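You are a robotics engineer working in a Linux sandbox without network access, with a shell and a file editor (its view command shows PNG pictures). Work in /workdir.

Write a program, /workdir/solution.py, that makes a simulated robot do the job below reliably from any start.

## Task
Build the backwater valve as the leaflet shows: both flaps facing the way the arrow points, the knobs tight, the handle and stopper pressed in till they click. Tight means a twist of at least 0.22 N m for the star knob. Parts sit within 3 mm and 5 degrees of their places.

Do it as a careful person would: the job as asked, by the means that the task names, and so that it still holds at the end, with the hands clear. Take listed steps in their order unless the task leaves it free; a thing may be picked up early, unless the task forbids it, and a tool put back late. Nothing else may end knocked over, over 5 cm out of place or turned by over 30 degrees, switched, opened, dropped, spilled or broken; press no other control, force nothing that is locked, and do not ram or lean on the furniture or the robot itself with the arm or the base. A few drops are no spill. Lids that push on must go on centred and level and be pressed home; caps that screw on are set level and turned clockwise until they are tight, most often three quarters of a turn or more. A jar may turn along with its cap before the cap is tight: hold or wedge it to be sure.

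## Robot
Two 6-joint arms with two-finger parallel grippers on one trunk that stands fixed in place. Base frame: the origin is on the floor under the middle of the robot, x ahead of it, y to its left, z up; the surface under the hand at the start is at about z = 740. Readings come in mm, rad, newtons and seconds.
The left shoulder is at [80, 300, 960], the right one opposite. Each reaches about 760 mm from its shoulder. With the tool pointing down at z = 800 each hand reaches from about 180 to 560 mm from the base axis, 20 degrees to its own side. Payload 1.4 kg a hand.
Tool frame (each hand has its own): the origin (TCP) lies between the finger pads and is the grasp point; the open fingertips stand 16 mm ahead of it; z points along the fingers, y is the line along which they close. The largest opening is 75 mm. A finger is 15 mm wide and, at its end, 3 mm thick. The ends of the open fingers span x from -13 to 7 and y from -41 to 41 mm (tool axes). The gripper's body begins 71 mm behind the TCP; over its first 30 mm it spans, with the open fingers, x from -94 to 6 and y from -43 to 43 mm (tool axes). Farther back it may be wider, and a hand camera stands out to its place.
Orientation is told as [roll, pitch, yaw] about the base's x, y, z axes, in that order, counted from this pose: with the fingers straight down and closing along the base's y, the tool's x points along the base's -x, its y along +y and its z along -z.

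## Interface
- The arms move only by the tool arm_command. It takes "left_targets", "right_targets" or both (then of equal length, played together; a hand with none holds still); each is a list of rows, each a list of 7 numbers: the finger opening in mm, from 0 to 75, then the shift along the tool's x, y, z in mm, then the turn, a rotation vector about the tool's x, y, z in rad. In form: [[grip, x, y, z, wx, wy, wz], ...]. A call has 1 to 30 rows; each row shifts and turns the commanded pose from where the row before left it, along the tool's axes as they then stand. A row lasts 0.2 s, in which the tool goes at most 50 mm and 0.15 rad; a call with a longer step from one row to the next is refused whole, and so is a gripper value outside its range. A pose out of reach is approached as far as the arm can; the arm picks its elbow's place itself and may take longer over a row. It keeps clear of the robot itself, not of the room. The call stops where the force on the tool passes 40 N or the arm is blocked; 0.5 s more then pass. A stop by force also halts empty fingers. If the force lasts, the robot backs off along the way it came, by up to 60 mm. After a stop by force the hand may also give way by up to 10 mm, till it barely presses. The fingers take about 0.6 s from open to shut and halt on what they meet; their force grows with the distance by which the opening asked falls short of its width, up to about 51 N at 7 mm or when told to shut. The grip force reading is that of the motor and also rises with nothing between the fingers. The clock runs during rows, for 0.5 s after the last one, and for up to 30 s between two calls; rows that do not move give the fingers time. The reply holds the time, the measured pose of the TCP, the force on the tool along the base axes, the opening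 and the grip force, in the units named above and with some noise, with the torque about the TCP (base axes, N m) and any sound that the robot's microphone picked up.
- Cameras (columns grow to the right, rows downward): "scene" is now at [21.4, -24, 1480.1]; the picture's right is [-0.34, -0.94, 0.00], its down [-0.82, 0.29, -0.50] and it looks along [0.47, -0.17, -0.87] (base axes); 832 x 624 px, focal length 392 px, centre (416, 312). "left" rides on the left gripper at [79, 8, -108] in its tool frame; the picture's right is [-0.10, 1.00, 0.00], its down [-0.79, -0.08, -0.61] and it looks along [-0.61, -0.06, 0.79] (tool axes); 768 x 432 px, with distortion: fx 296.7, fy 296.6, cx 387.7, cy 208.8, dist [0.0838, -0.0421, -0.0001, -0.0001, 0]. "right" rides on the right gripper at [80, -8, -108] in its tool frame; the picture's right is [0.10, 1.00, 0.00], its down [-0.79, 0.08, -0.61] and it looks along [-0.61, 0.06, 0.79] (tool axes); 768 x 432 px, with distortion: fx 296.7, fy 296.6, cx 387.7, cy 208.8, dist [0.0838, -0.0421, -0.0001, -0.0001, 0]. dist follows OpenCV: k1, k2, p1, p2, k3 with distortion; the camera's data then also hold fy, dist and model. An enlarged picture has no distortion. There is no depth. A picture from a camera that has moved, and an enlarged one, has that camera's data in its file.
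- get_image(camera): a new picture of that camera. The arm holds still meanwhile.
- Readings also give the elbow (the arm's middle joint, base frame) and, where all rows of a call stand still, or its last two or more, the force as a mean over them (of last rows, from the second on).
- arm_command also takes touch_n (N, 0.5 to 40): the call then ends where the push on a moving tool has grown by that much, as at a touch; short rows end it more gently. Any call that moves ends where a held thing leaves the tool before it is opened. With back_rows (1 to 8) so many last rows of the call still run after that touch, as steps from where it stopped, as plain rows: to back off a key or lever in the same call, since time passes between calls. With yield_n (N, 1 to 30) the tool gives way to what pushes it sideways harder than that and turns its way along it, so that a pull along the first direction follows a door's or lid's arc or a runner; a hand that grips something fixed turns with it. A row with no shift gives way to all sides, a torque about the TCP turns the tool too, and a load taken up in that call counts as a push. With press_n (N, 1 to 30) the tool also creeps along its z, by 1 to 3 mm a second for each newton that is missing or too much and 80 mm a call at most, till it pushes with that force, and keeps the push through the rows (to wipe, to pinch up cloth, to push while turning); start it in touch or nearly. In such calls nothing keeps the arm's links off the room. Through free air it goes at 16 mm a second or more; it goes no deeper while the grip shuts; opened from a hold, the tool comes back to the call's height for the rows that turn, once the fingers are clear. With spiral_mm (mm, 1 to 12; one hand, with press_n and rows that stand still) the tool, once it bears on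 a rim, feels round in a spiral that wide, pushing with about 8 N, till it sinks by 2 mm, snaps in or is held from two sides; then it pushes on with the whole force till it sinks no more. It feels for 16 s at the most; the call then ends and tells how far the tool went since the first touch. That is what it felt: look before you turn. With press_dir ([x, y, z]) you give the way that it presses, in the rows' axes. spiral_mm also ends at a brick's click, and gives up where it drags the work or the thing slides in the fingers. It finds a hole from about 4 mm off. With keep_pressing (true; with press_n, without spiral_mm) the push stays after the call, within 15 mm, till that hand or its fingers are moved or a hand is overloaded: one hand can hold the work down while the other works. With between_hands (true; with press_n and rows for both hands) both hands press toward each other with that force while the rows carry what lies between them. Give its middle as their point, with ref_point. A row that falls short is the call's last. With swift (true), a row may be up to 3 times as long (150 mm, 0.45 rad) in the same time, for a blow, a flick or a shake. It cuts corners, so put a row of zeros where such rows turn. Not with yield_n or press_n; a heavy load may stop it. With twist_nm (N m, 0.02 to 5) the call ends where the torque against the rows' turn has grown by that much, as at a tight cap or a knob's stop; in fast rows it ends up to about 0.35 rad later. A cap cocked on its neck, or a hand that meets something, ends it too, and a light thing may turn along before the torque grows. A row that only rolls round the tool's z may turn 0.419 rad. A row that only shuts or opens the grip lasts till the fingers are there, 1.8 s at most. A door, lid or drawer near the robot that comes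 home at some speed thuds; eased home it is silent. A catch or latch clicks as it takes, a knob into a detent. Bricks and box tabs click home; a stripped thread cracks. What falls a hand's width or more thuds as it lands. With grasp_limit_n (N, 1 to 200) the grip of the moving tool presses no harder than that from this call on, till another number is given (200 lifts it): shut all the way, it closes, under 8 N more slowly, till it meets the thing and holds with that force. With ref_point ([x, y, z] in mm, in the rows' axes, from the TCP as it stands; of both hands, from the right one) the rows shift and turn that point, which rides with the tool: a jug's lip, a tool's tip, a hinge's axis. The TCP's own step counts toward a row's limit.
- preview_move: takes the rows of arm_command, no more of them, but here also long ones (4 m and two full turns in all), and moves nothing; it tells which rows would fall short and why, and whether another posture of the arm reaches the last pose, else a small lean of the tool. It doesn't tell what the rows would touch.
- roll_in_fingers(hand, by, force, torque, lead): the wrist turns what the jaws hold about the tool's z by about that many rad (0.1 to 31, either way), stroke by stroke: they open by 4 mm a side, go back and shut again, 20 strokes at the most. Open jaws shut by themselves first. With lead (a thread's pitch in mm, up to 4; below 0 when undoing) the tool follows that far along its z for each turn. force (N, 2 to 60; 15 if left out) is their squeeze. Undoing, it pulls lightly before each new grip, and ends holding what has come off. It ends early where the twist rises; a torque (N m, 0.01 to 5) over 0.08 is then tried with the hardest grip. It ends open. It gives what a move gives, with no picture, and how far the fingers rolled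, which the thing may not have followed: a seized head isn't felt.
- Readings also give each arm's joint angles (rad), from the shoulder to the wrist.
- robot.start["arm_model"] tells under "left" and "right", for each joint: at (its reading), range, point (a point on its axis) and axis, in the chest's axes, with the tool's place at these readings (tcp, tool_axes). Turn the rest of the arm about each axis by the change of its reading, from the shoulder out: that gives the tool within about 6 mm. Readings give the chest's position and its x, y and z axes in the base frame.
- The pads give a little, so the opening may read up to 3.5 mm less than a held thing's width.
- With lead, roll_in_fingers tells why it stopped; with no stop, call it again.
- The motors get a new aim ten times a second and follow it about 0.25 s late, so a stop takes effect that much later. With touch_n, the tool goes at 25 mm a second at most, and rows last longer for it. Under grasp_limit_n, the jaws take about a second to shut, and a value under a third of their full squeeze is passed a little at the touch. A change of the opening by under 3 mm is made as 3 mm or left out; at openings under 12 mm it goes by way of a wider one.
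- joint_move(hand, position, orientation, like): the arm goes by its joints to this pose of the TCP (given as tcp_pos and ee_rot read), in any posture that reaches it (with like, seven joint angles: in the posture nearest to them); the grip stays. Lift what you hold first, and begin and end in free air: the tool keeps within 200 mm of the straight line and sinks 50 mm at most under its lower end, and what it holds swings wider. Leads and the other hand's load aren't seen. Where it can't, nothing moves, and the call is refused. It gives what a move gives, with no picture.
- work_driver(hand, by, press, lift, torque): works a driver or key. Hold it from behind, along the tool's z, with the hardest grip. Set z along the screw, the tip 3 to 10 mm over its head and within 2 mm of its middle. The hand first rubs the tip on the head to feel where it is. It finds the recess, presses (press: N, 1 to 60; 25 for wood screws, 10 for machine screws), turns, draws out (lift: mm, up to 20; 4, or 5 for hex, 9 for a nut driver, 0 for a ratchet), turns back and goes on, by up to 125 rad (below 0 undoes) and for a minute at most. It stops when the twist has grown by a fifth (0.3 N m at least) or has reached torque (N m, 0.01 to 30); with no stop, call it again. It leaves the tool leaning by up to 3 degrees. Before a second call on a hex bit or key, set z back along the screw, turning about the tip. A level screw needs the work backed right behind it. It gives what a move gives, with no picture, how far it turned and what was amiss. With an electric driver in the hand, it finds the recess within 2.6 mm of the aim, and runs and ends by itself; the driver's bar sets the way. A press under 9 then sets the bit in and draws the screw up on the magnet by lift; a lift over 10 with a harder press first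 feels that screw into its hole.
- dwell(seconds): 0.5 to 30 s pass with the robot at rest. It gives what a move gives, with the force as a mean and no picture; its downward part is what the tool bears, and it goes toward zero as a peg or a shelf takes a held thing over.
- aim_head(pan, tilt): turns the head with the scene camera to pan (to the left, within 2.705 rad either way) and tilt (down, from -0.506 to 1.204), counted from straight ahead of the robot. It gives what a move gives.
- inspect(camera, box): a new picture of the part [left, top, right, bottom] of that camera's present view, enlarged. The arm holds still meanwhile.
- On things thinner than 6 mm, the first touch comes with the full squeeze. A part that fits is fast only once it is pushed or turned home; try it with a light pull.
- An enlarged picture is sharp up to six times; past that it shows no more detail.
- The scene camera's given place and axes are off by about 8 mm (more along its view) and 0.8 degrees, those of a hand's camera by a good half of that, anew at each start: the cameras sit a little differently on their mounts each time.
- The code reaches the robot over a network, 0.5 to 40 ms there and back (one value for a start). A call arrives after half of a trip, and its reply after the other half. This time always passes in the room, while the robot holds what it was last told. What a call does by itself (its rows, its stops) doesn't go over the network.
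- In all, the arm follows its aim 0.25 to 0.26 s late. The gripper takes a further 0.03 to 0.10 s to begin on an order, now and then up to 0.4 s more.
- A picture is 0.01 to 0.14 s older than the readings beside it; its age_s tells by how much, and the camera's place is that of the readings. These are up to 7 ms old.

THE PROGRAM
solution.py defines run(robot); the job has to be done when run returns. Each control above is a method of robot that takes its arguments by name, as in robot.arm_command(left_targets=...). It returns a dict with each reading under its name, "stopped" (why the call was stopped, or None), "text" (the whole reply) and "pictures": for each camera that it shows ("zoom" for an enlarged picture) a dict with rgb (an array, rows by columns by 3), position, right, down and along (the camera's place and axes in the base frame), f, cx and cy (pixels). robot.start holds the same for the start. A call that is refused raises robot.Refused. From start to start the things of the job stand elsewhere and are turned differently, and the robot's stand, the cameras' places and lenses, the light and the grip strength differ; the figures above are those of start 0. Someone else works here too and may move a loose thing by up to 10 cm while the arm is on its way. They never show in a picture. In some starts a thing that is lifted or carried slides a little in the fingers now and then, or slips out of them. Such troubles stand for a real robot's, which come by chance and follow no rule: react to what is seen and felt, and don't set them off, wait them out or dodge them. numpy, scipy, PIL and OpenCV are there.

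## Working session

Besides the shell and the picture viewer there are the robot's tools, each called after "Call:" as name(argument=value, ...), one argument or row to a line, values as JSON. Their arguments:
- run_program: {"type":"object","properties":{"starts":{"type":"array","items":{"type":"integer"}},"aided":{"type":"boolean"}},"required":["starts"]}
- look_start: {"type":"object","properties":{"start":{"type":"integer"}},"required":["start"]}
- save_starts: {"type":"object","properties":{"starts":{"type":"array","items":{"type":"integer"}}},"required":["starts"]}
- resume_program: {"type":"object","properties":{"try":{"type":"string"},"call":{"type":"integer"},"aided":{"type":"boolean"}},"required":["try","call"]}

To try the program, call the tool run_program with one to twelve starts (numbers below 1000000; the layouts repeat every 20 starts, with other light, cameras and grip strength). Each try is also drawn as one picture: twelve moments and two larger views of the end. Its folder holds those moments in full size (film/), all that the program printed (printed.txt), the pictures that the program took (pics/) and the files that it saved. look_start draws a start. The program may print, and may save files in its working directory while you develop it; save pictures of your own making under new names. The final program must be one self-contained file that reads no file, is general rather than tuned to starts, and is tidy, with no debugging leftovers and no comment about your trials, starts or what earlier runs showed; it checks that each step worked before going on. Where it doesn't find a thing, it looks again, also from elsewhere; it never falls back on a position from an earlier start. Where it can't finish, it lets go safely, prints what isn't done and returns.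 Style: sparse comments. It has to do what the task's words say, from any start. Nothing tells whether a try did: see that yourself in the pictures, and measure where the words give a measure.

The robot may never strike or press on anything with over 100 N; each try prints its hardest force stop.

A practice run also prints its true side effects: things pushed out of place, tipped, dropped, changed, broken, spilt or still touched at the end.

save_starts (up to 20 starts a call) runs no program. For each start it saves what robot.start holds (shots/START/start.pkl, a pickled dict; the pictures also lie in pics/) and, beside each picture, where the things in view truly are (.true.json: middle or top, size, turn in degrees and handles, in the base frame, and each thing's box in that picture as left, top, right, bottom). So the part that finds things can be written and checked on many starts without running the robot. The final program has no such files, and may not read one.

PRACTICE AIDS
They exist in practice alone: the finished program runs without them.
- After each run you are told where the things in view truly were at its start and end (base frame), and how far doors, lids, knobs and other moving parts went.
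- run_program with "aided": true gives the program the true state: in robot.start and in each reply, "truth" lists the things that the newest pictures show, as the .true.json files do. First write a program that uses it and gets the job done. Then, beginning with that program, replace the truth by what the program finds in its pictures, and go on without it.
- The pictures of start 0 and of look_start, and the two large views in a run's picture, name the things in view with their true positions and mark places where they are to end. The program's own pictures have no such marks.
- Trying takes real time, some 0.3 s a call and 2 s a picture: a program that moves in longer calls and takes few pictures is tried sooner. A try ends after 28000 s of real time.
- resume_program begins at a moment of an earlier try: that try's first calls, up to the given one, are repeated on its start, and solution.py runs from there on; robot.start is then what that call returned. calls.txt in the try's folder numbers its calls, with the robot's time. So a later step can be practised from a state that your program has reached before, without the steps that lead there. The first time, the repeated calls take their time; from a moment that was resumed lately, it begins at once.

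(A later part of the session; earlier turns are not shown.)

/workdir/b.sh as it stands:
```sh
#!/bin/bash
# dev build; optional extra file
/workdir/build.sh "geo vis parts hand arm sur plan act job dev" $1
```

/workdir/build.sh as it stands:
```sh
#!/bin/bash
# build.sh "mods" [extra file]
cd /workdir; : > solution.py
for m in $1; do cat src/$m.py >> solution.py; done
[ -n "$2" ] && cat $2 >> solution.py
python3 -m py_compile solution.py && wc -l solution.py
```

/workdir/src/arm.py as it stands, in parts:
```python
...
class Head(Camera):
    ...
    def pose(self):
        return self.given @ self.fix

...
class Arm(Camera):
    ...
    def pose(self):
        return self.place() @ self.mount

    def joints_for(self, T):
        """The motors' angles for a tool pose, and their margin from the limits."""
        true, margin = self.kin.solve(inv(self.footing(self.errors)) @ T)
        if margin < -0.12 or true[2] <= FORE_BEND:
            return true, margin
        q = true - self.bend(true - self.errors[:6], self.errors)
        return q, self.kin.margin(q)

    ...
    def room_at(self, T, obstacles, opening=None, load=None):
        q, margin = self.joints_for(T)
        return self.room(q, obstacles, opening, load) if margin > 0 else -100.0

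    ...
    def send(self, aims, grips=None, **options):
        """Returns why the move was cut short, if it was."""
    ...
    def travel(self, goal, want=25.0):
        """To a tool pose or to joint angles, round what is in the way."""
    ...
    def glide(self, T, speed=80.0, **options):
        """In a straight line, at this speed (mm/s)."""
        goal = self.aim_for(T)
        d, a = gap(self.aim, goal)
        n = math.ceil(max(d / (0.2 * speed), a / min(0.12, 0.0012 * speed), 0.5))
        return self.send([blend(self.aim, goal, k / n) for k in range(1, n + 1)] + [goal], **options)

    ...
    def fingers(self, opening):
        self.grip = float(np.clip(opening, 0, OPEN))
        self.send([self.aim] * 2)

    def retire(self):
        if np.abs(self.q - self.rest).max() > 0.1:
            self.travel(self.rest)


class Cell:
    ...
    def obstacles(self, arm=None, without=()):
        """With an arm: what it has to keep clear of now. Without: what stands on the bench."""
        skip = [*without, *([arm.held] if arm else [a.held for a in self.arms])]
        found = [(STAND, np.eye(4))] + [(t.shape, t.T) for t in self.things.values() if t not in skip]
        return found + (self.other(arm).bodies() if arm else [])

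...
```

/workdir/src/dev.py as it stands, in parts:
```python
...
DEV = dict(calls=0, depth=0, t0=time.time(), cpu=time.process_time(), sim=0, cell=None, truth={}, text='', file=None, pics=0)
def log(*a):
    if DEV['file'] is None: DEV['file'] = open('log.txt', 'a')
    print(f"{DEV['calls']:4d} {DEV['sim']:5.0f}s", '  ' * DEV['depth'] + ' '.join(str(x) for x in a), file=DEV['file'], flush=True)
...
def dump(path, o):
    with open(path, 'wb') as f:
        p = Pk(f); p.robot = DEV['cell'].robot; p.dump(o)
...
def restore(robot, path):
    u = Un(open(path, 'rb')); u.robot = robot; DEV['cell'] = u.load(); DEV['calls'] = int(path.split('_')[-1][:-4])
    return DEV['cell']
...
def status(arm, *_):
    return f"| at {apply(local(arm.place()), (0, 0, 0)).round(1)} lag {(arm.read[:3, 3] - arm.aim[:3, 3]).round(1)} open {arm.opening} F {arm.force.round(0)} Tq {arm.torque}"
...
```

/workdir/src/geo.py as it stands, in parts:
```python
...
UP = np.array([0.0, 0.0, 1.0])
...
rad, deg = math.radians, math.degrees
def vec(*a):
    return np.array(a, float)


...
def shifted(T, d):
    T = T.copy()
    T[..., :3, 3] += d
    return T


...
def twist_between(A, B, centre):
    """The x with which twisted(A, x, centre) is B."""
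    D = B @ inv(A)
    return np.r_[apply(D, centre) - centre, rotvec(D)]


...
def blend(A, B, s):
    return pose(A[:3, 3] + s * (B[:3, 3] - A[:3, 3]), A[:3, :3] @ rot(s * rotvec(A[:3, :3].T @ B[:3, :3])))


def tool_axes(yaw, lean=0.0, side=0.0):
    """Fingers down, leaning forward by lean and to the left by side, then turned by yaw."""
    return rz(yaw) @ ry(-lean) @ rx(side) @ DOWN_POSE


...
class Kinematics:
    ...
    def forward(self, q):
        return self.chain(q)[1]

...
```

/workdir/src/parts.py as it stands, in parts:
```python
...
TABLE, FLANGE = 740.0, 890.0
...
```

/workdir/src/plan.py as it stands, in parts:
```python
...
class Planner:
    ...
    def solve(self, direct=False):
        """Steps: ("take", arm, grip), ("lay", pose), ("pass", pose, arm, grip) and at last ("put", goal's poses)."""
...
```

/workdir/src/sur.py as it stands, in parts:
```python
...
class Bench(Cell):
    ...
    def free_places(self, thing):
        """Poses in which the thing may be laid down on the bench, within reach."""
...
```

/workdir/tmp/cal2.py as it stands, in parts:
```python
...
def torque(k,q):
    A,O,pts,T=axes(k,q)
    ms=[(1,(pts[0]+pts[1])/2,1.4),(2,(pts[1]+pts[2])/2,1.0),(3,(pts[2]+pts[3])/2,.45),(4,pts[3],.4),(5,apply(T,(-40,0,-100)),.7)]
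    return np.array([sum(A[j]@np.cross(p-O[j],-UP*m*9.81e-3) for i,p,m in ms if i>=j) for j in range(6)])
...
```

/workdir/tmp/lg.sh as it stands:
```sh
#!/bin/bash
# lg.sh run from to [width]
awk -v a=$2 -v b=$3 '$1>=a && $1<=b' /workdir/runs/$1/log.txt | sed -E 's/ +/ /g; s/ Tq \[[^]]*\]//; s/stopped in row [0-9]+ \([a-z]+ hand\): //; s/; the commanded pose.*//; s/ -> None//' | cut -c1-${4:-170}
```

```bash
cd /workdir; ls runs | tail -20; for s in 2 13 15; do echo "#### $s"; grep -nE "=== STEP|TROUBLE in (put|check|examine|clasp|reach|screw|grab|take|hand_over|lay|travel)|STOPPED" runs/019_start$s/log.txt | grep -v "torque" | sed -E 's/ +/ /g' | cut -c1-150 | head -70; done
```

```text
011_start2
012_start2
013_start2
014_start2
015_start2
016_start0
016_start13
016_start15
016_start4
017_start0
017_start13
017_start15
017_start2
018_start2
019_start0
019_start1
019_start13
019_start15
019_start2
019_start4
#### 2
122: 59 103s === STEP steel gate
223: 111 189s === STEP black gate
333: 166 309s === STEP gasket
433: 225 425s === STEP lid
475: 245 455s STOPPED stopped in row 4 (right hand): the force on the tool changed by as much as was asked; the commanded pose now lies on the row's l
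545: 290 526s === STEP knob 1
632: 322 574s STOPPED stopped in row 5 (left hand): the force on the tool changed by as much as was asked; the commanded pose now lies on the row's li
658: 340 590s STOPPED stopped in row 6 (left hand): the force on the tool changed by as much as was asked; the commanded pose now lies on the row's li
752: 386 626s TROUBLE in put : the knob 1 does not go in
811: 414 689s STOPPED stopped in row 6 (left hand): the force on the tool changed by as much as was asked; the commanded pose now lies on the row's li
888: 452 736s STOPPED stopped in row 2 (left hand): the force on the tool changed by as much as was asked; the commanded pose now lies on the row's li
944: 522 978s === STEP knob 2
1030: 560 1044s STOPPED stopped in row 4 (right hand): the force on the tool changed by as much as was asked; the commanded pose now lies on the row's
1085: 630 1271s === STEP knob 3
1148: 654 1313s STOPPED stopped in row 4 (left hand): the force on the tool changed by as much as was asked; the commanded pose now lies on the row's 
1202: 722 1531s === STEP knob 4
1264: 746 1576s STOPPED stopped in row 4 (right hand): the force on the tool changed by as much as was asked; the commanded pose now lies on the row's
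1320: 817 1808s === STEP handle
1347: 828 1829s TROUBLE in clasp : the handle was not gripped
1348: 828 1829s TROUBLE in grab : the handle was not gripped
1349: 828 1829s TROUBLE in take : the handle was not gripped
1350: 828 1829s TROUBLE in put : the handle was not gripped
1399: 852 1888s STOPPED stopped in row 6 (right hand): the force on the tool changed by as much as was asked; the commanded pose now lies on the row's
1466: 891 1957s STOPPED stopped in row 7 (left hand): the force on the tool changed by as much as was asked; the commanded pose now lies on the row's 
1492: 900 1964s STOPPED stopped in row 8 (left hand): the force on the tool changed by as much as was asked; the commanded pose now lies on the row's 
1561: 938 2049s STOPPED stopped in row 9 (left hand): the force on the tool passed its limit at 43 N (the readings are from after the stop); the comma
1585: 954 2088s === STEP stopper
#### 13
160: 72 139s === STEP steel gate
245: 107 208s === STEP black gate
375: 173 353s === STEP gasket
451: 209 413s === STEP lid
549: 253 476s === STEP knob 1
613: 277 524s STOPPED stopped in row 4 (left hand): the force on the tool changed by as much as was asked; the commanded pose now lies on the row's li
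627: 281 532s TROUBLE in screw : the knob 1 is no longer on its stud
656: 288 547s TROUBLE in put : no way found to bring the knob 1 to its place
678: 289 547s TROUBLE in put : no way found to bring the knob 1 to its place
700: 290 547s TROUBLE in put : no way found to bring the knob 1 to its place
722: 291 547s TROUBLE in put : no way found to bring the knob 1 to its place
744: 292 547s TROUBLE in put : no way found to bring the knob 1 to its place
#### 15
162: 72 136s === STEP steel gate
235: 110 207s === STEP black gate
352: 178 346s === STEP gasket
433: 215 411s === STEP lid
516: 257 473s === STEP knob 1
597: 290 519s STOPPED stopped in row 4 (right hand): the force on the tool changed by as much as was asked; the commanded pose now lies on the row's l
653: 363 754s === STEP knob 2
712: 389 807s STOPPED stopped in row 4 (right hand): the force on the tool changed by as much as was asked; the commanded pose now lies on the row's l
766: 458 1026s === STEP knob 3
794: 471 1045s TROUBLE in grab : the right hand met something
795: 471 1045s TROUBLE in take : the right hand met something
796: 471 1045s TROUBLE in put : the right hand met something
864: 503 1111s STOPPED stopped in row 4 (right hand): the force on the tool changed by as much as was asked; the commanded pose now lies on the row's 
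912: 520 1121s STOPPED stopped in row 3 (right hand): the force on the tool changed by as much as was asked; the commanded pose now lies on the row's 
949: 534 1131s STOPPED stopped in row 4 (right hand): the force on the tool changed by as much as was asked; the commanded pose now lies on the row's 
1003: 603 1351s === STEP knob 4
1061: 624 1402s STOPPED stopped in row 5 (right hand): the force on the tool changed by as much as was asked; the commanded pose now lies on the row's
1162: 714 1666s === STEP handle
1250: 759 1781s STOPPED stopped in row 5 (right hand): the force on the tool changed by as much as was asked; the commanded pose now lies on the row's
1276: 767 1787s STOPPED stopped in row 5 (right hand): the force on the tool changed by as much as was asked; the commanded pose now lies on the row's
1313: 779 1795s STOPPED stopped in row 5 (right hand): the force on the tool changed by as much as was asked; the commanded pose now lies on the row's
1326: 783 1800s STOPPED stopped in row 4 (right hand): the force on the tool passed its limit at 42 N (the readings are from after the stop); the comm
1328: 784 1801s STOPPED stopped in row 3 (right hand): the force on the tool passed its limit at 58 N (the readings are from after the stop); the comm
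1343: 792 1818s === STEP stopper
1400: 817 1865s STOPPED stopped in row 5 (right hand): the force on the tool changed by as much as was asked; the commanded pose now lies on the row's
1448: 837 1879s STOPPED stopped in row 5 (right hand): the force on the tool changed by as much as was asked; the commanded pose now lies on the row's
1485: 850 1888s STOPPED stopped in row 5 (right hand): the force on the tool changed by as much as was asked; the commanded pose now lies on the row's
1511: 864 1899s STOPPED stopped in row 5 (right hand): the force on the tool changed by as much as was asked; the commanded pose now lies on the row's
1522: 867 1900s TROUBLE in put : the stopper does not go in
1577: 888 1943s STOPPED stopped in row 2 (right hand): the force on the tool passed its limit at 45 N (the readings are from after the stop); the comm
1590: 891 1945s STOPPED stopped in row 2 (right hand): the force on the tool changed by as much as was asked; the commanded pose now lies on the row's
1601: 895 1948s STOPPED stopped in row 5 (right hand): the force on the tool passed its limit at 59 N (the readings are from after the stop); the comm
1605: 896 1950s STOPPED stopped in row 5 (right hand): the force on the tool passed its limit at 43 N (the readings are from after the stop); the comm
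1619: 899 1952s STOPPED stopped in row 2 (right hand): the force on the tool changed by as much as was asked; the commanded pose now lies on the row's
1630: 903 1954s STOPPED stopped in row 7 (right hand): the force on the tool passed its limit at 48 N (the readings are from after the stop); the comm
1638: 906 1961s TROUBLE in put : the robot refused a call: row 1 steps farther than a row can; nothing moved
1660: 914 1976s TROUBLE in put : no way found to bring the stopper to its place
1692: 927 1994s TROUBLE in put : no way found to bring the stopper to its place
1724: 940 2013s TROUBLE in put : no way found to bring the stopper to its place
1756: 953 2031s TROUBLE in put : no way found to bring the stopper to its place
```

```bash
cd /workdir; tmp/lg.sh 019_start2 305 456 200 | grep -v "settle\|~ \|travel" | sed -E 's/lead \[\[[^ ]* [^ ]* [^ ]* /lead /' | head -90
```

```text
 306 561s `gauge <-97.3,80.0,40.6 y11 t1> lead [-97.1, 80.0, 52.6]] true [649.0, 54.0, 943.0] y-81.0 t1 
 306 561s line_up left <-97.0,77.0,24.0 y12 t0> [[ 0. 0. 0.]
 307 563s L glide <-93.3,64.8,44.4 y-77 t129> 40 | at [-93.9 63.9 46.4] lag [-1. 0.6 1.9] open 36.0 F [ 1. -1. -0.] 
 308 564s gauge left [[ 0. 0. 0.]
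 310 564s `gauge <-96.2,74.1,25.9 y16 t1> lead [-96.4, 74.1, 37.9]] true [647.0, 55.0, 928.0] y-80.0 t2 
 311 566s L glide <-94.7,66.4,44.2 y-83 t129> 40 | at [-94.5 66.3 43. ] lag [-0. -0.2 -1.1] open 36.0 F [ 2. -1. 0.] 
 311 566s gauge left [[ 0. 0. 0.]
 313 566s `gauge <-94.7,76.8,22.0 y11 t0> lead [-94.7, 76.8, 34.0]] true [648.0, 53.0, 925.0] y-84.0 t2 
 314 568s L glide <-94.6,66.1,44.1 y-81 t129> 40 | at [-93.3 67.2 46. ] lag [ 1. -1.3 1.9] open 36.0 F [ 1. -0. -0.] 
 317 570s gauge left [[ 0. 0. 0.]
 319 570s `gauge <-97.4,73.1,25.7 y10 t0> lead [-97.4, 73.2, 37.7]] true [649.0, 56.0, 928.0] y-82.0 t1 
 322 574s STOPPED the force on the tool changed by as much as was asked
 322 574s L glide <-94.3,70.2,31.7 y-79 t129> 15 touch_n=5 -> the force on the tool changed by as much as was asked; the c | at [-93. 75.3 42.6] lag [0. 0. 0.] open 36.0 F [ 0. -0. 0.] 
 322 574s gauge left [[ 0. 0. 0.]
 324 574s `gauge <-97.4,83.1,23.0 y13 t2> lead [-97.4, 82.7, 35.0]] true [658.0, 57.0, 922.0] y-80.0 t0 
 325 576s L glide <-94.5,75.6,43.6 y-78 t127> 40 | at [-95.6 74.7 40.7] lag [-0.9 1.1 -2.9] open 36.0 F [-2. 1. -1.] 
 325 576s line_up left <-97.0,77.0,24.0 y12 t0> [[ 0. 0. 0.]
 326 577s L glide <-94.3,70.1,43.8 y-79 t128> 40 | at [-95.2 69.1 41.9] lag [-0.9 0.9 -1.8] open 36.0 F [-2. 1. -0.] 
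 329 580s gauge left [[ 0. 0. 0.]
 331 580s `gauge <-96.6,76.3,25.0 y12 t0> lead [-96.6, 76.3, 37.0]] true [653.0, 56.0, 927.0] y-81.0 t1 
 340 590s STOPPED the force on the tool changed by as much as was asked
 340 590s L glide <-94.3,70.7,31.7 y-80 t128> 15 touch_n=5 -> the force on the tool changed by as much as was asked; the c | at [-94.1 74. 40.1] lag [0. 0. 0.] open 36.0 F [ 2. -1. 1.] 
 340 590s gauge left [[ 0. 0. 0.]
 342 590s `gauge <-96.3,83.0,20.0 y12 t2> lead [-96.3, 82.6, 32.0]] true [657.0, 56.0, 922.0] y-80.0 t1 
 343 592s L glide <-93.5,74.2,43.6 y-79 t126> 40 | at [-93.9 72.9 41.4] lag [-1.3 0.4 -2.2] open 36.0 F [-0. -1. -0.] 
 343 592s line_up left <-97.0,77.0,24.0 y12 t0> [[ 0. 0. 0.]
 344 592s L glide <-94.2,68.9,43.9 y-79 t129> 40 | at [-94.2 67.1 41.5] lag [-1.8 0. -2.4] open 36.0 F [1. 0. 0.] 
 345 593s gauge left [[ 0. 0. 0.]
 347 593s `gauge <-97.3,73.7,24.4 y12 t1> lead [-97.1, 73.7, 36.4]] true [651.0, 56.0, 926.0] y-80.0 t2 
 348 595s L glide <-94.3,71.6,43.5 y-78 t129> 40 | at [-94.4 72.2 46.3] lag [0.6 0. 2.8] open 36.0 F [-2. 1. -0.] 
 351 598s gauge left [[ 0. 0. 0.]
 353 598s `gauge <-96.7,76.2,21.8 y12 t1> lead [-96.7, 76.3, 33.8]] true [653.0, 56.0, 923.0] y-80.0 t2 
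 362 607s L glide <-94.4,71.2,31.6 y-78 t129> 15 touch_n=5 | at [-93.6 74.8 38.4] lag [ 3.6 -0.8 6.8] open 36.0 F [1. 1. 3.] 
 362 607s gauge left [[ 0. 0. 0.]
 364 607s `gauge <-95.6,79.1,20.5 y12 t2> lead [-95.8, 78.8, 32.5]] true [658.0, 55.0, 922.0] y-80.0 t2 
 365 609s L glide <-93.3,74.6,43.2 y-76 t127> 40 | at [-93.3 74.3 40.3] lag [-0.3 0. -2.9] open 36.0 F [ 2. -1. 2.] 
 365 609s line_up left <-97.0,77.0,24.0 y12 t0> [[ 0. 0. 0.]
 366 610s L glide <-94.4,73.0,43.3 y-78 t129> 40 | at [-94.1 72.1 40.1] lag [-0.9 -0.3 -3.2] open 36.0 F [-1. -0. -0.] 
 369 613s gauge left [[ 0. 0. 0.]
 371 613s `gauge <-97.9,77.3,20.2 y12 t1> lead [-98.0, 77.4, 32.2]] true [655.0, 57.0, 922.0] y-80.0 t2 
 372 614s L glide <-94.4,71.7,43.6 y-78 t129> 40 | at [-94.7 71.8 41.6] lag [ 0. 0.3 -2. ] open 36.0 F [-0. 0. -1.] 
 373 615s gauge left [[ 0. 0. 0.]
 375 615s `gauge <-98.2,77.7,23.4 y12 t0> lead [-98.2, 77.8, 35.4]] true [655.0, 57.0, 925.0] y-80.0 t1 
 376 617s L glide <-94.3,71.5,43.6 y-79 t128> 40 | at [-94.6 71.8 43.7] lag [ 0. 0.2 -0.3] open 36.0 F [ 2. -1. -0.] 
 376 617s gauge left [[ 0. 0. 0.]
 378 617s `gauge <-97.4,76.9,24.1 y13 t0> lead [-97.5, 77.0, 36.1]] true [654.0, 57.0, 926.0] y-80.0 t1 
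 383 623s L glide <-94.3,71.2,31.6 y-80 t128> 15 touch_n=5 | at [-94.6 76.4 37.2] lag [ 1.6 -0.1 1.1] open 36.0 F [ 2. -2. -0.] 
 383 623s gauge left [[ 0. 0. 0.]
 385 623s `gauge <-95.2,88.2,17.4 y15 t0> lead [-95.2, 88.1, 29.5]] true [659.0, 54.0, 920.0] y-81.0 t1 
 386 626s L glide <-92.2,76.8,44.5 y-80 t128> 40 | at [-120.7 89.5 79.1] lag [-1.5 -1.1 1.6] open 36.0 F [-1. 0. -0.] 
 386 626s TROUBLE in put : the knob 1 does not go in
 386 626s recover
 386 626s clear_off right
 387 632s clear_off left
 389 643s clear_off right
 389 643s clear_off left
 389 643s locate knob 1 <-97.0,77.0,15.0 y-0 t0> (1.50 0.30)
 389 643s scan scene (leaflet knob 2 knob 3 knob 4 handle stopper block)
 390 643s review . (leaflet knob 2 knob 3 knob 4 handle stopper block)
 390 643s search (lid gasket steel gate black gate knob 1 knob 2 knob 3 knob 4)
 390 643s `locate -> knob 1 
 390 643s put knob 1 ((0 (<-97.0,77.0,40.0 y-0 t0> <-97.0,77.0,24.0 y-0 t0> <-97.0,77.0,12.0 y-0 t0> <-97.0,77.0,11.0 y-36 t0> <-97.0,77.0,11.0 y-72 t0>)) (0 (<-97.0,77.0,40.0 y12 t0> <-97.0,77.0,24.0
 390 643s PLAN knob 1 2.4 cpu 1.2: (lay <-494.2,-15.1,-150.0 y62 t0>) (take left w37([1,-1,12] 52)) put <-97.0,77.0,12.0 y84 t0>
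 390 643s lay left <-494.2,-15.1,-150.0 y62 t0>
 394 654s L glide <-484.4,-19.7,-121.7 y-32 t128> 40 touch_n=14 | at [-485.6 -18.6 -120.3] lag [ 1.4 1.1 -0. ] open 36.0 F [-2. -0. -0.] 
 395 656s L glide <-484.4,-19.7,-132.7 y-32 t128> 12 touch_n=6 | at [-486.3 -18.2 -128.3] lag [1.8 1.8 3. ] open 36.0 F [-2. -0. 2.] 
 396 657s L fingers 53.90 | at [-487.5 -18.4 -129.7] lag [1.7 3. 1.6] open 54.1 F [-1. -0. 1.] 
 397 659s L glide <-468.8,-29.9,-84.8 y-30 t128> | at [-466.5 -30.5 -86.3] lag [-0.6 -2.4 -1.5] open 54.1 F [ 0. 0. -0.] 
 398 659s spot left knob 1 (8 8 2.50 0.01 0.01 0.10) -> <-495.1,-13.7,-148.0 y59 t1> 
 398 659s PLAN knob 1 0.2 cpu 0.0: (take left w37([1,-1,12] 52)) put <-97.0,77.0,12.0 y84 t0>
 398 659s take knob 1 left w37([1,-1,12] 52)
 398 659s grab knob 1 left w37([1,-1,12] 52)
 399 660s L fingers 50.60 | at [-465.9 -30.1 -85.2] lag [-0.2 -2.9 -0.4] open 50.3 F [-1. 1. -0.] 
 401 664s spot left knob 1 (8 8 2.50 0.01 0.01 0.10) -> <-497.3,-13.6,-148.6 y59 t0> 
 402 666s L glide <-500.6,-34.8,-105.3 y-104 t128> 60 touch_n=14 | at [-502. -36. -104.4] lag [-1.2 1.4 0.9] open 50.3 F [-1. 0. -1.] 
 405 668s spot left knob 1 (8 8 2.50 0.01 0.01 0.10) -> <-495.5,-13.2,-148.9 y59 t1> 
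 406 670s L glide <-496.5,-23.8,-128.1 y-103 t127> 25 touch_n=14 | at [-496.9 -24.7 -128.8] lag [-0.9 0.4 -0.7] open 50.3 F [-1. -0. 0.] 
 407 671s L fingers 0 | at [-497.3 -24.9 -128.9] lag [-0.6 0.6 -0.5] open 36.4 F [-1. -0. 1.] 
 407 671s clasp left knob 1 w37([1,-1,12] 52) | at [-497.3 -24.9 -128.9] lag [-0.6 0.6 -0.5] open 36.4 F [-1. -0. 1.] 
 407 671s `grab -> True 
 408 673s L glide <-497.3,-24.9,-98.9 y-103 t127> 50 | at [-497.2 -24.7 -101.7] lag [ 0.2 -0.1 -2.7] open 36.4 F [ 1. -0. -1.] 
 409 673s PLAN knob 1 2.4 cpu 2.5: (lay <-543.3,-182.4,-150.0 y176 t0>) (take left w37([-2,0,12] 52)) put <-97.0,77.0,12.0 y-132 t0>
 409 673s lay left <-543.3,-182.4,-150.0 y176 t0>
 413 687s L glide <-534.6,-179.1,-122.1 y13 t129> 40 touch_n=14 | at [-533.7 -178.6 -120.4] lag [ 0.5 -0.9 1.7] open 36.4 F [0. 0. 0.] 
 414 689s STOPPED the force on the tool changed by as much as was asked
 414 689s L glide <-534.6,-179.1,-133.1 y13 t129> 12 touch_n=6 -> the force on the tool changed by as much as was asked; the c | at [-535.3 -179.7 -127.2] lag [0. 0. 0.] open 36.4 F [-1. -0. -1.] 
 415 690s L fingers 53.90 | at [-535.1 -179.8 -127.4] lag [-0.1 -0.2 -0.2] open 54.4 F [-0. -0. 1.] 
 416 692s L glide <-513.6,-175.5,-82.5 y13 t128> | at [-514.7 -176.5 -84.5] lag [-1.1 1.1 -2. ] open 54.4 F [-1. -0. -0.] 
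 417 692s spot left knob 1 (8 8 2.50 0.01 0.01 0.10) -> <-544.9,-182.4,-146.9 y173 t1> 
 417 692s PLAN knob 1 0.2 cpu 0.0: (take left w37([1,-1,12] 52)) put <-97.0,77.0,12.0 y84 t0>
```

```bash
cd /workdir; ls runs/019_start2 | grep -v "^[no][0-9]" | head -30; sed -n 318,324p runs/019_start2/calls.txt | cut -c1-400; tmp/lg.sh 019_start2 319 322 220; tmp/lg.sh 019_start2 440 456 220 | grep -v "~ "
```

```text
calls.txt
film
film.png
log.txt
pics
printed.txt
solution.py
state_1001.pkl
state_111.pkl
state_166.pkl
state_225.pkl
state_290.pkl
state_522.pkl
state_59.pkl
state_630.pkl
state_722.pkl
state_817.pkl
state_954.pkl
318 570.4 s inspect
319 570.9 s inspect
320 572.0 s arm_command
321 573.0 s arm_command
322 574.5 s arm_command
323 574.6 s inspect
324 575.0 s inspect
 319 570s ~ set_by_valve shape sup 0.58 n 146 moved [-0. 0.1 0.1 0. -0. 0.1]
 319 570s ~ gauge KNOB sup 0.34 n 44 moved [-0. -0. -0.1 0.2 -0. -0.6]
 319 570s `gauge <-97.4,73.1,25.7 y10 t0> lead [[-97.4, 73.1, 25.7], [-97.4, 73.2, 37.7]] true [649.0, 56.0, 928.0] y-82.0 t1 
 321 573s L settle <-94.3,70.2,43.7 y-79 t129> 0.60 [[10.91 1.55 17.87]
 322 574s STOPPED the force on the tool changed by as much as was asked
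 322 574s L glide <-94.3,70.2,31.7 y-79 t129> 15 touch_n=5 -> the force on the tool changed by as much as was asked; the c | at [-93. 75.3 42.6] lag [0. 0. 0.] open 36.0 F [ 0. -0. 0.] 
 322 574s gauge left [[ 0. 0. 0.]
 440 726s `gauge <-99.5,78.8,23.0 y83 t1> lead [[-99.5, 78.8, 23.0], [-99.4, 78.6, 35.0]] true [650.0, 60.0, 925.0] y-9.0 t1 
 441 728s L glide <-94.3,65.1,45.1 y-80 t128> 40 | at [-95. 65.3 47.4] lag [0.2 0.7 2.3] open 36.0 F [-0. 1. -1.] 
 443 729s L settle <-94.3,65.1,45.1 y-80 t128> 1.00 [[ 9.14 0.85 22.59]
 443 729s gauge left [[ 0. 0. 0.]
 445 729s `gauge <-96.5,78.6,23.2 y86 t5> lead [[-96.5, 78.6, 23.2], [-96.2, 77.6, 35.2]] true [649.0, 57.0, 927.0] y-7.0 t4 
 446 731s L glide <-94.4,65.2,46.4 y-81 t133> 40 | at [-94.4 64.9 47.4] lag [-0.3 -0. 1.1] open 36.4 F [-2. 1. -1.] 
 446 731s L settle <-94.4,65.2,46.4 y-81 t133> 1.00 [[ 8.26 1.34 24.02]
 446 731s gauge left [[ 0. 0. 0.]
 448 731s `gauge <-96.1,76.0,25.2 y84 t0> lead [[-96.1, 76.0, 25.2], [-96.1, 76.0, 37.2]] true [648.0, 57.0, 927.0] y-9.0 t1 
 451 735s L settle <-94.4,66.0,46.2 y-80 t133> 0.60 [[ 8.57 1.42 23.39]
 452 736s STOPPED the force on the tool changed by as much as was asked
 452 736s L glide <-94.4,66.0,34.2 y-80 t133> 15 touch_n=5 -> the force on the tool changed by as much as was asked; the c | at [-93.8 65.8 43. ] lag [0. 0. 0.] open 36.0 F [-1. 1. -1.] 
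 452 736s gauge left [[ 0. 0. 0.]
 454 736s `gauge <-95.9,77.5,19.2 y84 t1> lead [[-95.9, 77.5, 19.2], [-95.8, 77.3, 31.2]] true [648.0, 57.0, 921.0] y-8.0 t0 
 454 736s `put -> (left (<-97.0,77.0,40.0 y84 t0> <-97.0,77.0,24.0 y84 t0> <-97.0,77.0,12.0 y84 t0> <-97.0,77.0,11.0 y48 t0> <-97.0,77.0,11.0 y12 t0>)) cpu 12.6
 454 736s screw left (-97.00 77.00)
 455 739s send {'twist_nm': 0.25} | at [-108. 70.8 41.5] lag [ 8.8 -13.6 8.2] open 36.0 F [ 9. -7. -1.]
```

```bash
cd /workdir; tmp/lg.sh 019_start13 268 288 200 | grep -v "~ " | cut -c1-190; echo; tmp/lg.sh 019_start15 806 868 200 | grep -v "~ \|gauge right\|settle" | sed -E 's/lead \[\[[^ ]* [^ ]* [^ ]* /lead /; s/the force on the tool changed[^|]*/STOP /' | grep -v STOPPED | cut -c1-170
```

```text
 269 518s R travel [ 1.08 1.19 0.37 0.39 -0.71 0.01] 40 | at [ 20.2 -121. 98.5] lag [-1.8 -0.5 -3. ] open 26.5 F [ 0. 1. -0.] 
 269 518s `post_watcher -> right cpu 2.5
 269 518s gauge left [[ 0. 0. 0.]
 271 518s `gauge <-94.1,77.5,39.6 y-49 t0> lead [[-94.1, 77.5, 39.6], [-94.2, 77.5, 51.6]] true [347.0, 566.0, 943.0] y-92.0 t1 
 271 518s line_up left <-97.0,77.0,24.0 y-48 t0> [[ 0. 0. 0.]
 272 520s L glide <-99.9,69.6,49.3 y-101 t172> 40 | at [-99.1 69.2 51.9] lag [ 0.2 -0.8 2.6] open 36.3 F [-1. 0. 0.] 
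 273 521s L settle <-99.9,69.6,49.3 y-101 t172> 1.00 [[-4.28 -2.11 26.12]
 273 521s gauge left [[ 0. 0. 0.]
 275 521s `gauge <-97.3,76.6,23.2 y-48 t1> lead [[-97.3, 76.6, 23.2], [-97.4, 76.7, 35.2]] true [345.0, 567.0, 926.0] y-92.0 t1 
 276 523s L settle <-99.7,69.7,49.2 y-101 t172> 0.60 [[-4. -2.14 25.95]
 277 524s STOPPED the force on the tool changed by as much as was asked
 277 524s L glide <-99.7,69.7,37.2 y-101 t172> 15 touch_n=5 -> the force on the tool changed by as much as was asked; the c | at [-99.8 69.3 44.5] lag [0. 0. 0.] open 36.3 F [-1. -1. -1.] 
 277 524s gauge left [[ 0. 0. 0.]
 279 524s `gauge <-98.2,77.0,19.5 y-48 t1> lead [[-98.2, 77.0, 19.5], [-98.3, 77.0, 31.5]] true [344.0, 568.0, 922.0] y-92.0 t2 
 279 524s `put -> (left (<-97.0,77.0,40.0 y-48 t0> <-97.0,77.0,24.0 y-48 t0> <-97.0,77.0,12.0 y-48 t0> <-97.0,77.0,11.0 y-84 t0> <-97.0,77.0,11.0 y-120 t0>)) cpu 6.5
 279 524s screw left (-97.00 77.00)
 280 527s send {'twist_nm': 0.25} | at [-106. 78.1 44.5] lag [0. 1.3 1.1] open 36.3 F [ 0. -1. -0.]
 281 532s TEXT heard: thud
 281 532s TROUBLE in screw : the knob 1 is no longer on its stud
 281 532s recover
 281 532s clear_off left
 282 533s L fingers 14.00 | at [-100.1 69.6 43.6] lag [ 0.1 -0.1 0. ] open 14.0 F [-2. -1. -0.] 
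 283 534s L glide <-99.8,67.1,68.4 y-102 t171> 40 | at [-99.3 67.3 65.7] lag [ 0.5 -0.2 -2.7] open 14.0 F [ 0. 1. -1.] 
 284 536s L travel [ 1.2 -0.3 1.7 1.2 0. 0. ] | at [-209.7 -78.1 191.4] lag [0.3 0.3 1.6] open 14.0 F [0. 2. 1.] 
 284 536s clear_off right
 286 547s R travel [-1.2 -0.3 1.7 1.2 0. 0. ] | at [ 547. -843.5 195.4] lag [ 2.1 -0.5 1.4] open 26.5 F [ 0. -0. 1.] 
 286 547s clear_off left
 286 547s clear_off right
 286 547s locate knob 1 <-97.0,77.0,15.0 y0 t0> (1.50 0.30)
 286 547s scan scene (leaflet knob 2 knob 3 knob 4 handle stopper block)
 287 547s review . (leaflet knob 2 knob 3 knob 4 handle stopper block)
 287 547s guesses KNOB . -> (fit0.81/20) 
 287 547s confirm knob 1 KNOB scene fit0.81/20
 288 547s `confirm -> knob 1 
 288 547s search (lid gasket steel gate black gate knob 1 knob 2 knob 3 knob 4)
 288 547s `locate -> knob 1 
 288 547s put knob 1 ((0 (<-97.0,77.0,40.0 y0 t0> <-97.0,77.0,24.0 y0 t0> <-97.0,77.0,12.0 y0 t0> <-97.0,77.0,11.0 y-36 t0> <-97.0,77.0,11.0 y-72 t0>)) (0 (<-97.0,77.0,40.0 y12 t0> <-97.0,77
 288 547s NO PLAN knob 1 <-219.2,240.8,-125.1 y24 t180> pick 0 put 540
 288 547s TROUBLE in put : no way found to bring the knob 1 to its place
 288 547s recover
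 288 547s clear_off left
 288 547s clear_off right
 288 547s clear_off left
 288 547s clear_off right
 288 547s locate knob 1 <-97.0,77.0,15.0 y0 t0> (1.50 0.30)
 288 547s scan scene (leaflet knob 1 knob 2 knob 3 knob 4 handle stopper block)

 807 1848s R travel <-61.3,1.2,76.9 y-165 t165> | at [-59.8 -1.1 77.2] lag [-2.7 0.6 0.3] open 24.7 F [-1. 1. 0.] 
 807 1848s post_watcher right (<-65.1,0.1,43.0 y-30 t0> <-65.1,0.1,27.0 y-30 t0> <-65.1,0.1,10.5 y-30 t0>) [[ 0. 0. 0.]
 809 1859s L travel [-0.94 0.85 1.11 -0.13 0.33 0.44] 40 | at [-156.7 -72.9 101.7] lag [-3.6 1.4 0.4] open 25.3 F [-0. 1. 0.] 
 809 1859s `post_watcher -> left cpu 1.6
 811 1859s `gauge <-62.7,-0.4,44.3 y-30 t0> lead [-62.6, -0.4, 56.3]] true [419.0, -386.0, 950.0] y-107.0 t0 
 811 1859s line_up right <-65.1,0.1,27.0 y-30 t0> [[ 0. 0. 0.]
 812 1861s R glide <-61.2,1.3,60.8 y-165 t165> 40 | at [-60.6 -1.2 60.9] lag [-2.2 1.3 0.1] open 24.7 F [ 0. -1. 1.] 
 815 1862s `gauge <-64.9,0.7,27.3 y-30 t0> lead [-64.9, 0.8, 39.3]] true [422.0, -385.0, 933.0] y-107.0 t0 
 817 1865s R glide <-61.3,1.2,44.6 y-165 t165> 15 touch_n=6 -> STOP | at [-61.7 1. 55.3] lag [0. 0. 0.] open 24.7 F [-2. 1. -0.] 
 819 1865s `gauge <-65.6,0.3,21.8 y-30 t1> lead [-65.7, 0.1, 33.8]] true [421.0, -384.0, 927.0] y-108.0 t1 
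 820 1866s R glide <-61.7,1.1,60.5 y-165 t165> 40 | at [-61.7 2.2 59.8] lag [ 0.7 -0.7 -0.7] open 24.7 F [-2. 1. -1.] 
 820 1866s line_up right <-65.1,0.1,27.0 y-30 t0> [[ 0. 0. 0.]
 821 1867s R glide <-61.1,1.3,60.5 y-165 t164> 40 | at [-61.7 2.1 60.5] lag [ 1. -0.1 -0.1] open 24.7 F [-1. 0. -0.] 
 825 1869s `gauge <-66.2,-0.3,26.2 y-29 t1> lead [-66.1, -0.2, 38.2]] true [421.0, -383.0, 932.0] y-107.0 t0 
 826 1871s R glide <-61.3,1.1,61.1 y-166 t165> 40 | at [-61.4 0.5 60. ] lag [-0.4 0.4 -1.1] open 24.7 F [ 1. -1. 0.] 
 828 1871s `gauge <-64.3,-0.4,25.7 y-30 t0> lead [-64.4, -0.4, 37.7]] true [420.0, -384.0, 932.0] y-108.0 t1 
 829 1872s R glide <-61.3,1.2,61.1 y-166 t165> 40 | at [-61.4 0.8 60.5] lag [-0.2 0.3 -0.5] open 24.7 F [ 0. -1. -1.] 
 831 1872s `gauge <-64.4,0.2,26.5 y-30 t0> lead [-64.5, 0.2, 38.5]] true [421.0, -384.0, 932.0] y-108.0 t1 
 837 1879s R glide <-61.2,1.2,44.5 y-166 t164> 15 touch_n=6 -> STOP | at [-62. 0.3 55.7] lag [0. 0. 0.] open 24.7 F [-2. 0. -0.] 
 839 1879s `gauge <-65.9,-0.4,22.3 y-30 t0> lead [-65.9, -0.5, 34.3]] true [421.0, -383.0, 928.0] y-108.0 t0 
 840 1880s R glide <-61.8,0.5,60.6 y-166 t165> 40 | at [-62.3 1.3 59.3] lag [ 0.9 -0.3 -1.3] open 24.7 F [ 0. -1. 0.] 
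 840 1880s line_up right <-65.1,0.1,27.0 y-30 t0> [[ 0. 0. 0.]
 841 1881s R glide <-61.1,1.3,60.6 y-166 t164> 40 | at [-61. 2.3 60.3] lag [ 0.7 -0.7 -0.3] open 24.7 F [-1. 1. -0.] 
 844 1882s `gauge <-66.5,-0.5,26.2 y-30 t1> lead [-66.4, -0.4, 38.2]] true [422.0, -382.0, 932.0] y-108.0 t0 
 845 1884s R glide <-61.3,1.1,61.1 y-166 t165> 40 | at [-61.7 -0.3 60. ] lag [-0.7 1.3 -1.1] open 24.7 F [ 1. -1. -0.] 
 848 1885s `gauge <-64.3,0.2,27.3 y-30 t0> lead [-64.3, 0.2, 39.3]] true [421.0, -384.0, 933.0] y-108.0 t1 
 850 1888s R glide <-61.2,1.1,44.7 y-166 t165> 15 touch_n=6 -> STOP | at [-61.9 1.5 55.7] lag [0. 0. 0.] open 24.7 F [ 1. -0. -0.] 
 852 1888s `gauge <-65.6,1.0,21.8 y-30 t0> lead [-65.6, 0.9, 33.8]] true [422.0, -384.0, 927.0] y-109.0 t0 
 853 1889s R glide <-61.5,1.9,60.7 y-167 t165> 40 | at [-61.4 1.8 59.2] lag [-0.2 -0. -1.4] open 24.7 F [ 0. -1. -0.] 
 853 1889s line_up right <-65.1,0.1,27.0 y-30 t0> [[ 0. 0. 0.]
 854 1890s R glide <-61.1,1.2,60.7 y-167 t164> 40 | at [-61.4 1.5 59.6] lag [ 0.4 0. -1.1] open 24.7 F [ 0. -0. -0.] 
 856 1890s `gauge <-65.3,0.4,25.8 y-30 t0> lead [-65.2, 0.4, 37.8]] true [421.0, -384.0, 932.0] y-109.0 t0 
 864 1899s R glide <-61.2,1.1,44.6 y-167 t165> 15 touch_n=6 -> STOP | at [-62. 1. 55.8] lag [0. 0. 0.] open 24.7 F [-1. 1. -1.] 
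 866 1899s `gauge <-65.6,-0.2,22.2 y-30 t0> lead [-65.6, -0.2, 34.2]] true [421.0, -383.0, 928.0] y-109.0 t0 
 867 1900s R glide <-61.6,0.8,60.8 y-167 t165> 40 | at [-62. 0.6 58.8] lag [ 0. 0.3 -1.8] open 24.7 F [-1. -1. 0.] 
 867 1900s TROUBLE in put : the stopper does not go in
 867 1900s recover
 867 1900s clear_off left
```

```bash
cd /workdir; grep -h "press_n" runs/019_start2/log.txt runs/019_start15/log.txt runs/015_start2/log.txt 2>/dev/null | sed -E 's/ +/ /g' | cut -c1-200 | head; tmp/lg.sh 019_start2 905 954 200 | grep -v "~ \|gauge left\|settle" | sed -E 's/lead \[\[[^ ]* [^ ]* [^ ]* /lead /; s/the force on the tool changed[^|]*/STOP /' | cut -c1-170 | tail -42; cat runs/019_start2/printed.txt
```

```text
 903 1968s send {'press_n': 12} | at [58.2 -9.5 38.2] lag [ 0.2 -0.2 -29. ] open 55.4 F [-8. 3. 10.] Tq [0.21 0.5 0.01]
 904 1971s send {'press_n': 20} | at [56.9 -6.8 33.5] lag [ 2.8 1.2 -33.7] open 55.1 F [-17. 4. 19.] Tq [0.53 0.38 0.02]
 905 1974s send {'press_n': 29} | at [56.2 -6.8 23.2] lag [ 2.6 1.9 -44.1] open 55.4 F [-20. 7. 31.] Tq [ 0.75 2.69 -0.35]
 936 2044s send {'press_n': 12} | at [ 54.4 -10.1 43.5] lag [ 2.5 -0.4 -3.7] open 55.8 F [-8. 1. 12.] Tq [0.21 0.13 0.04]
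 937 2047s send {'press_n': 20} | at [54.2 -8.3 38.6] lag [ 4.3 -0.2 -8.6] open 55.8 F [-18. 6. 20.] Tq [0.13 0.06 0.03]
 938 2049s send {'press_n': 29} | at [55. -9.6 41.1] lag [0. 0. 0.] open 55.8 F [-14. 11. 9.] Tq [-0.9 -0.01 -1.31]
 991 2145s send {'press_n': 12} | at [-62.9 -6. 42.1] lag [ 0.8 -0.3 -0.9] open 24.5 F [-6. -1. 12.] Tq [-0.01 0.07 -0.03]
 992 2148s send {'press_n': 20} | at [-62.6 -5.8 37.8] lag [ 1.1 -0.6 -5.2] open 24.5 F [-12. -3. 20.] Tq [0.11 0.1 0.04]
 782 1798s send {'press_n': 12} | at [ 57.6 -14.5 41.6] lag [ 0.4 -2.2 -28.9] open 55.1 F [-11. 10. 13.] Tq [0.28 0.28 0. ]
 783 1800s send {'press_n': 20} | at [ 58.4 -13.6 41.5] lag [0. 0. 0.] open 55.1 F [-11. 10. 10.] Tq [ 0.04 -0.02 0.04]
 924 2024s scan scene (leaflet stopper block)
 925 2024s review . (leaflet stopper block)
 925 2024s search (lid gasket steel gate black gate knob 1 knob 2 knob 3 knob 4)
 925 2024s `locate -> handle 
 925 2024s hold_in_place handle (<58.4,1.1,-6.3 y-8 t1> <58.4,1.1,-7.9 y-8 t1>)
 925 2024s PLAN handle 0.0 cpu 0.0: (take left w56([0,6,44] 60)) put <58.4,1.1,-6.3 y-8 t1>
 925 2024s grab handle left w56([0,6,44] 60)
 926 2025s L fingers 68 | at [-579.6 -420.2 195.6] lag [0. 0.1 0.1] open 66.3 F [ 1. -1. -0.] 
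 928 2033s L travel <53.9,-36.3,96.5 y-98 t119> | at [ 52. -35.4 98.3] lag [0.9 1.9 1.8] open 66.3 F [-1. 0. 0.] 
 929 2033s spot left handle (8 8 2.50 0.01 0.01 0.10) -> <56.6,-3.0,-3.1 y-7 t2> 
 930 2035s L glide <54.0,-23.7,69.3 y-97 t118> 60 touch_n=14 | at [ 55.2 -22.1 72.7] lag [ 1.6 -1.1 3.4] open 66.3 F [-0. 0. 0.] 
 933 2037s spot left handle (8 8 2.50 0.01 0.01 0.10) -> <54.0,-4.7,-4.1 y-2 t1> 
 934 2039s L glide <53.8,-12.3,46.8 y-92 t119> 25 touch_n=14 | at [ 54.1 -13.2 47.8] lag [-0.9 -0.3 0.9] open 66.3 F [-2. 2. 0.] 
 935 2041s L fingers 0 | at [ 55.7 -12.8 48.1] lag [-0.1 -1.8 0.9] open 56.1 F [-0. 1. -1.] 
 935 2041s clasp left handle w56([0,6,44] 60) | at [ 55.7 -12.8 48.1] lag [-0.1 -1.8 0.9] open 56.1 F [-0. 1. -1.] 
 935 2041s `grab -> True 
 935 2041s `hold_in_place -> left 
 935 2041s press left
 936 2044s send {'press_n': 12} | at [ 54.4 -10.1 43.5] lag [ 2.5 -0.4 -3.7] open 55.8 F [-8. 1. 12.]
 937 2047s send {'press_n': 20} | at [54.2 -8.3 38.6] lag [ 4.3 -0.2 -8.6] open 55.8 F [-18. 6. 20.]
 938 2049s STOPPED the force on the tool passed its limit at 43 N (the readings are from after the stop)
 938 2049s TEXT heard: snap
 938 2049s send {'press_n': 29} | at [55. -9.6 41.1] lag [0. 0. 0.] open 55.8 F [-14. 11. 9.]
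 939 2050s L glide <48.4,-17.8,46.5 y-92 t111> 30 | at [ 55.3 -11.3 43.8] lag [ 6.3 -7. -2.6] open 55.8 F [ 11. -11. 1.] 
 940 2051s L glide <62.1,-4.9,44.3 y-90 t110> 30 | at [55.9 -9.9 41.7] lag [-4.9 6.1 -2.7] open 55.8 F [-10. 12. 6.] 
 941 2052s L glide <48.9,-15.9,45.0 y-91 t111> 30 | at [ 54.7 -10.5 44.3] lag [ 5.4 -5.8 -0.6] open 55.8 F [ 12. -13. -0.] 
 942 2054s L glide <62.8,-3.5,44.2 y-90 t110> 30 | at [ 56.4 -10. 41.9] lag [-6.3 6.3 -2.4] open 55.8 F [-10. 12. 5.] 
 943 2055s L glide <49.0,-16.2,44.9 y-92 t112> 30 | at [ 55.6 -11.2 44.2] lag [ 4.9 -6.6 -0.5] open 55.8 F [ 14. -14. -0.] 
 944 2056s L fingers 66.60 | at [ 50.8 -14.8 40.7] lag [ 1.4 -1.8 -4.1] open 66.6 F [ 1. -2. 0.] 
 944 2056s leave left
 945 2057s L glide <63.4,-50.0,73.8 y-91 t112> | at [ 62.1 -49.9 71.1] lag [ 0.1 1.3 -2.7] open 66.6 F [-0. -0. 0.] 
 947 2066s L travel [ 1.2 -0.3 1.7 1.2 0. 0. ] | at [-581.4 -424.4 196.7] lag [-3.4 1.6 0. ] open 66.6 F [0. 0. 0.] 
 947 2066s examine handle <58.0,0.3,-7.9 y-0 t0> (1.50 0.05)
 949 2071s R travel [ 0.04 0.26 1.28 1.12 -0.2 0.39] 50 | at [ 197.4 -112.7 173.3] lag [-0.6 -0.9 1.8] open 19.7 F [-0. 1. 0.] 
 951 2075s R travel [-1.2 -0.3 1.7 1.2 0. 0. ] | at [ 500.2 -422.7 196.4] lag [-1.7 3.7 -1.3] open 19.7 F [-1. 2. -2.] 
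 952 2082s L travel [-0.27 0.8 0.63 1.24 0.54 -0.94] 50 | at [-90.9 -54.7 154.5] lag [-1.9 -1.6 -1.5] open 66.6 F [1. 0. 0.] 
 954 2088s L travel [ 1.2 -0.3 1.7 1.2 0. 0. ] | at [-580.2 -418. 196.7] lag [3. 0.4 0. ] open 66.6 F [1. 1. 1.] 
 954 2088s `examine -> True 
 954 2088s === CHECKPOINT handle done real 2057s cpu 162s pics 227
 954 2088s === STEP stopper
 954 2088s locate stopper <-64.0,0.6,11.5 y-0 t0> (1.50 0.30)
 954 2088s scan scene (leaflet stopper block)
the knob 1 does not go in; trying again
the handle was not gripped; trying again
the handle does not sit in its place; trying again
The valve is built.
calls 1001 pics 240 real 2145
```

```bash
cd /workdir; cat > tmp/e20.py <<'EOF'

def run(robot):
    job = restore(robot, '/workdir/runs/019_start2/state_59.pkl')
    rec = []
    def snap(arm, tag):
        rec.append(dict(tag=tag, arm=arm.name, q=arm.q.copy(), qa=arm.kin.solve(arm.aim)[0], F=arm.force.copy(), T=arm.torque.copy(), read=arm.read.copy(), aim=arm.aim.copy(), text=DEV['text']))
    def goq(arm, q, n=2, **kw):
        T = arm.kin.forward(q); a = arm.aim
        return arm.send([blend(a, T, k / n) for k in range(1, n + 1)] + [T] * 2, **kw)
    try:
        arm = job.arms[0]
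        for k, (p, lean) in enumerate((((650, 55, 1000), 50), ((420, 250, 1000), 10), ((520, 150, 1000), 70))):
            h = math.atan2(p[1] - arm.kin.base[1], p[0] - arm.kin.base[0])
            arm.travel(pose(p, tool_axes(h + 0.2, rad(lean))))
            q0 = arm.kin.solve(arm.aim)[0]; snap(arm, f'free{k}')
            for s in [5, 4, 3, 2, 1, 0, -1, -2, -3, -4, -5, -4, -3, -2, -1, 0, 1, 2, 3, 4, 5, 5, 5, -5, 5, -5, 0]:
                goq(arm, q0 + s * vec(0.002, 0.002, -0.002, 0.003, 0.003, 0.006)); snap(arm, f'free{k}')
        # contact: on the bench
        places = job.free_places(job.things['lid'])
        arm.fingers(0)
        n = 0
        for lean in (10, 45):
            for P in places:
                p = vec(*P[:2, 3], TABLE + 40); h = math.atan2(p[1] - arm.kin.base[1], p[0] - arm.kin.base[0])
                T = pose(p, tool_axes(h + 0.3, rad(lean)))
                if arm.joints_for(T)[1] > 0.2 and arm.room_at(T, job.obstacles(arm)) > 20: break
            arm.travel(T); snap(arm, f'touch{lean}')
            arm.glide(shifted(T, -32 * UP), 15, touch_n=4); snap(arm, f'touch{lean}')
            q0 = arm.q.copy()
            def jac(q):
                T0 = arm.kin.forward(q)
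                return np.array([twist_between(T0, arm.kin.forward(q + 1e-5 * d), T0[:3, 3]) / 1e-5 for d in np.eye(6)]).T
            J = jac(q0); K = vec(80, 80, 80, 20, 20, 20) * 1000
            for F in [(0, 0, -3), (0, 0, -6), (0, 0, -10), (3, 0, -10), (-3, 0, -10), (0, 3, -10), (0, -3, -10), (0, 0, -15), (0, 0, -20), (0, 0, -10), (0, 0, -3)]:
                stop = goq(arm, q0 + J[:3].T @ vec(*F) / K, 4); snap(arm, f'push{lean}'); log('push', F, status(arm))
                if stop: break
            goq(arm, q0, 4); arm.glide(T)
        arm.retire()
    except Exception: log(traceback.format_exc()); print(traceback.format_exc()[-800:])
    pickle.dump(rec, open('rec.pkl', 'wb'))
EOF
./b.sh tmp/e20.py
```

```text
2439 solution.py
```

Call:
resume_program(
  try="019_start2",
  call=59,
  aided=true,
)

```text
start 2: the program ran to its end; ended at 103 s after 0 calls; force stops 0; side effects: none; picture: runs/020_start2/film.png
truly, at the start (base frame, mm): steel flap gate middle [567.0, 204.0, 815.0], turned -178.0 degrees; black flap gate middle [637.0, 206.0, 815.0], turned -178.0 degrees; lid gasket middle [404.0, 229.0, 757.0], turned -90.0 degrees; backwater valve lid middle [600.0, -415.0, 758.0], turned 85.0 degrees; star knob middle [350.0, 65.0, 753.0], turned 76.0 degrees; star knob middle [357.0, -31.0, 753.0], turned 53.0 degrees; star knob middle [398.0, -177.0, 753.0], turned 10.0 degrees; star knob middle [416.0, 48.0, 753.0], turned -129.0 degrees; locking handle middle [481.0, -221.0, 752.0], turned -95.0 degrees; test stopper middle [434.0, -75.0, 756.0], turned -91.0 degrees; lever block middle [415.0, -290.0, 757.0], turned -90.0 degrees; gasket rest middle [404.0, 229.0, 748.0], turned -90.0 degrees; gate rack middle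 [607.0, 205.0, 762.0], turned 2.0 degrees
truly, at the end (base frame, mm): steel flap gate middle [567.0, 204.0, 815.0], turned -178.0 degrees; black flap gate middle [637.0, 206.0, 815.0], turned -178.0 degrees; lid gasket middle [404.0, 229.0, 757.0], turned -90.0 degrees; backwater valve lid middle [600.0, -415.0, 758.0], turned 85.0 degrees; star knob middle [350.0, 65.0, 753.0], turned 76.0 degrees; star knob middle [357.0, -31.0, 753.0], turned 53.0 degrees; star knob middle [398.0, -177.0, 753.0], turned 10.0 degrees; star knob middle [416.0, 48.0, 753.0], turned -129.0 degrees; locking handle middle [481.0, -221.0, 752.0], turned -95.0 degrees; test stopper middle [434.0, -75.0, 756.0], turned -91.0 degrees
Traceback (most recent call last):
  File "solution.py", line 2413, in run
    arm.travel(pose(p, tool_axes(h + 0.2, rad(lean))))
    ~~~~~~~~~~^^^^^^^^^^^^^^^^^^^^^^^^^^^^^^^^^^^^^^^^
  File "solution.py", line 2297, in outer
    try: r = inner(self, *a, **kw)
             ~~~~~^^^^^^^^^^^^^^^^
  File "solution.py", line 1090, in travel
    raise Trouble(f"out of the {self.name} arm's reach")
<run_path>.Trouble: out of the left arm's reach
```

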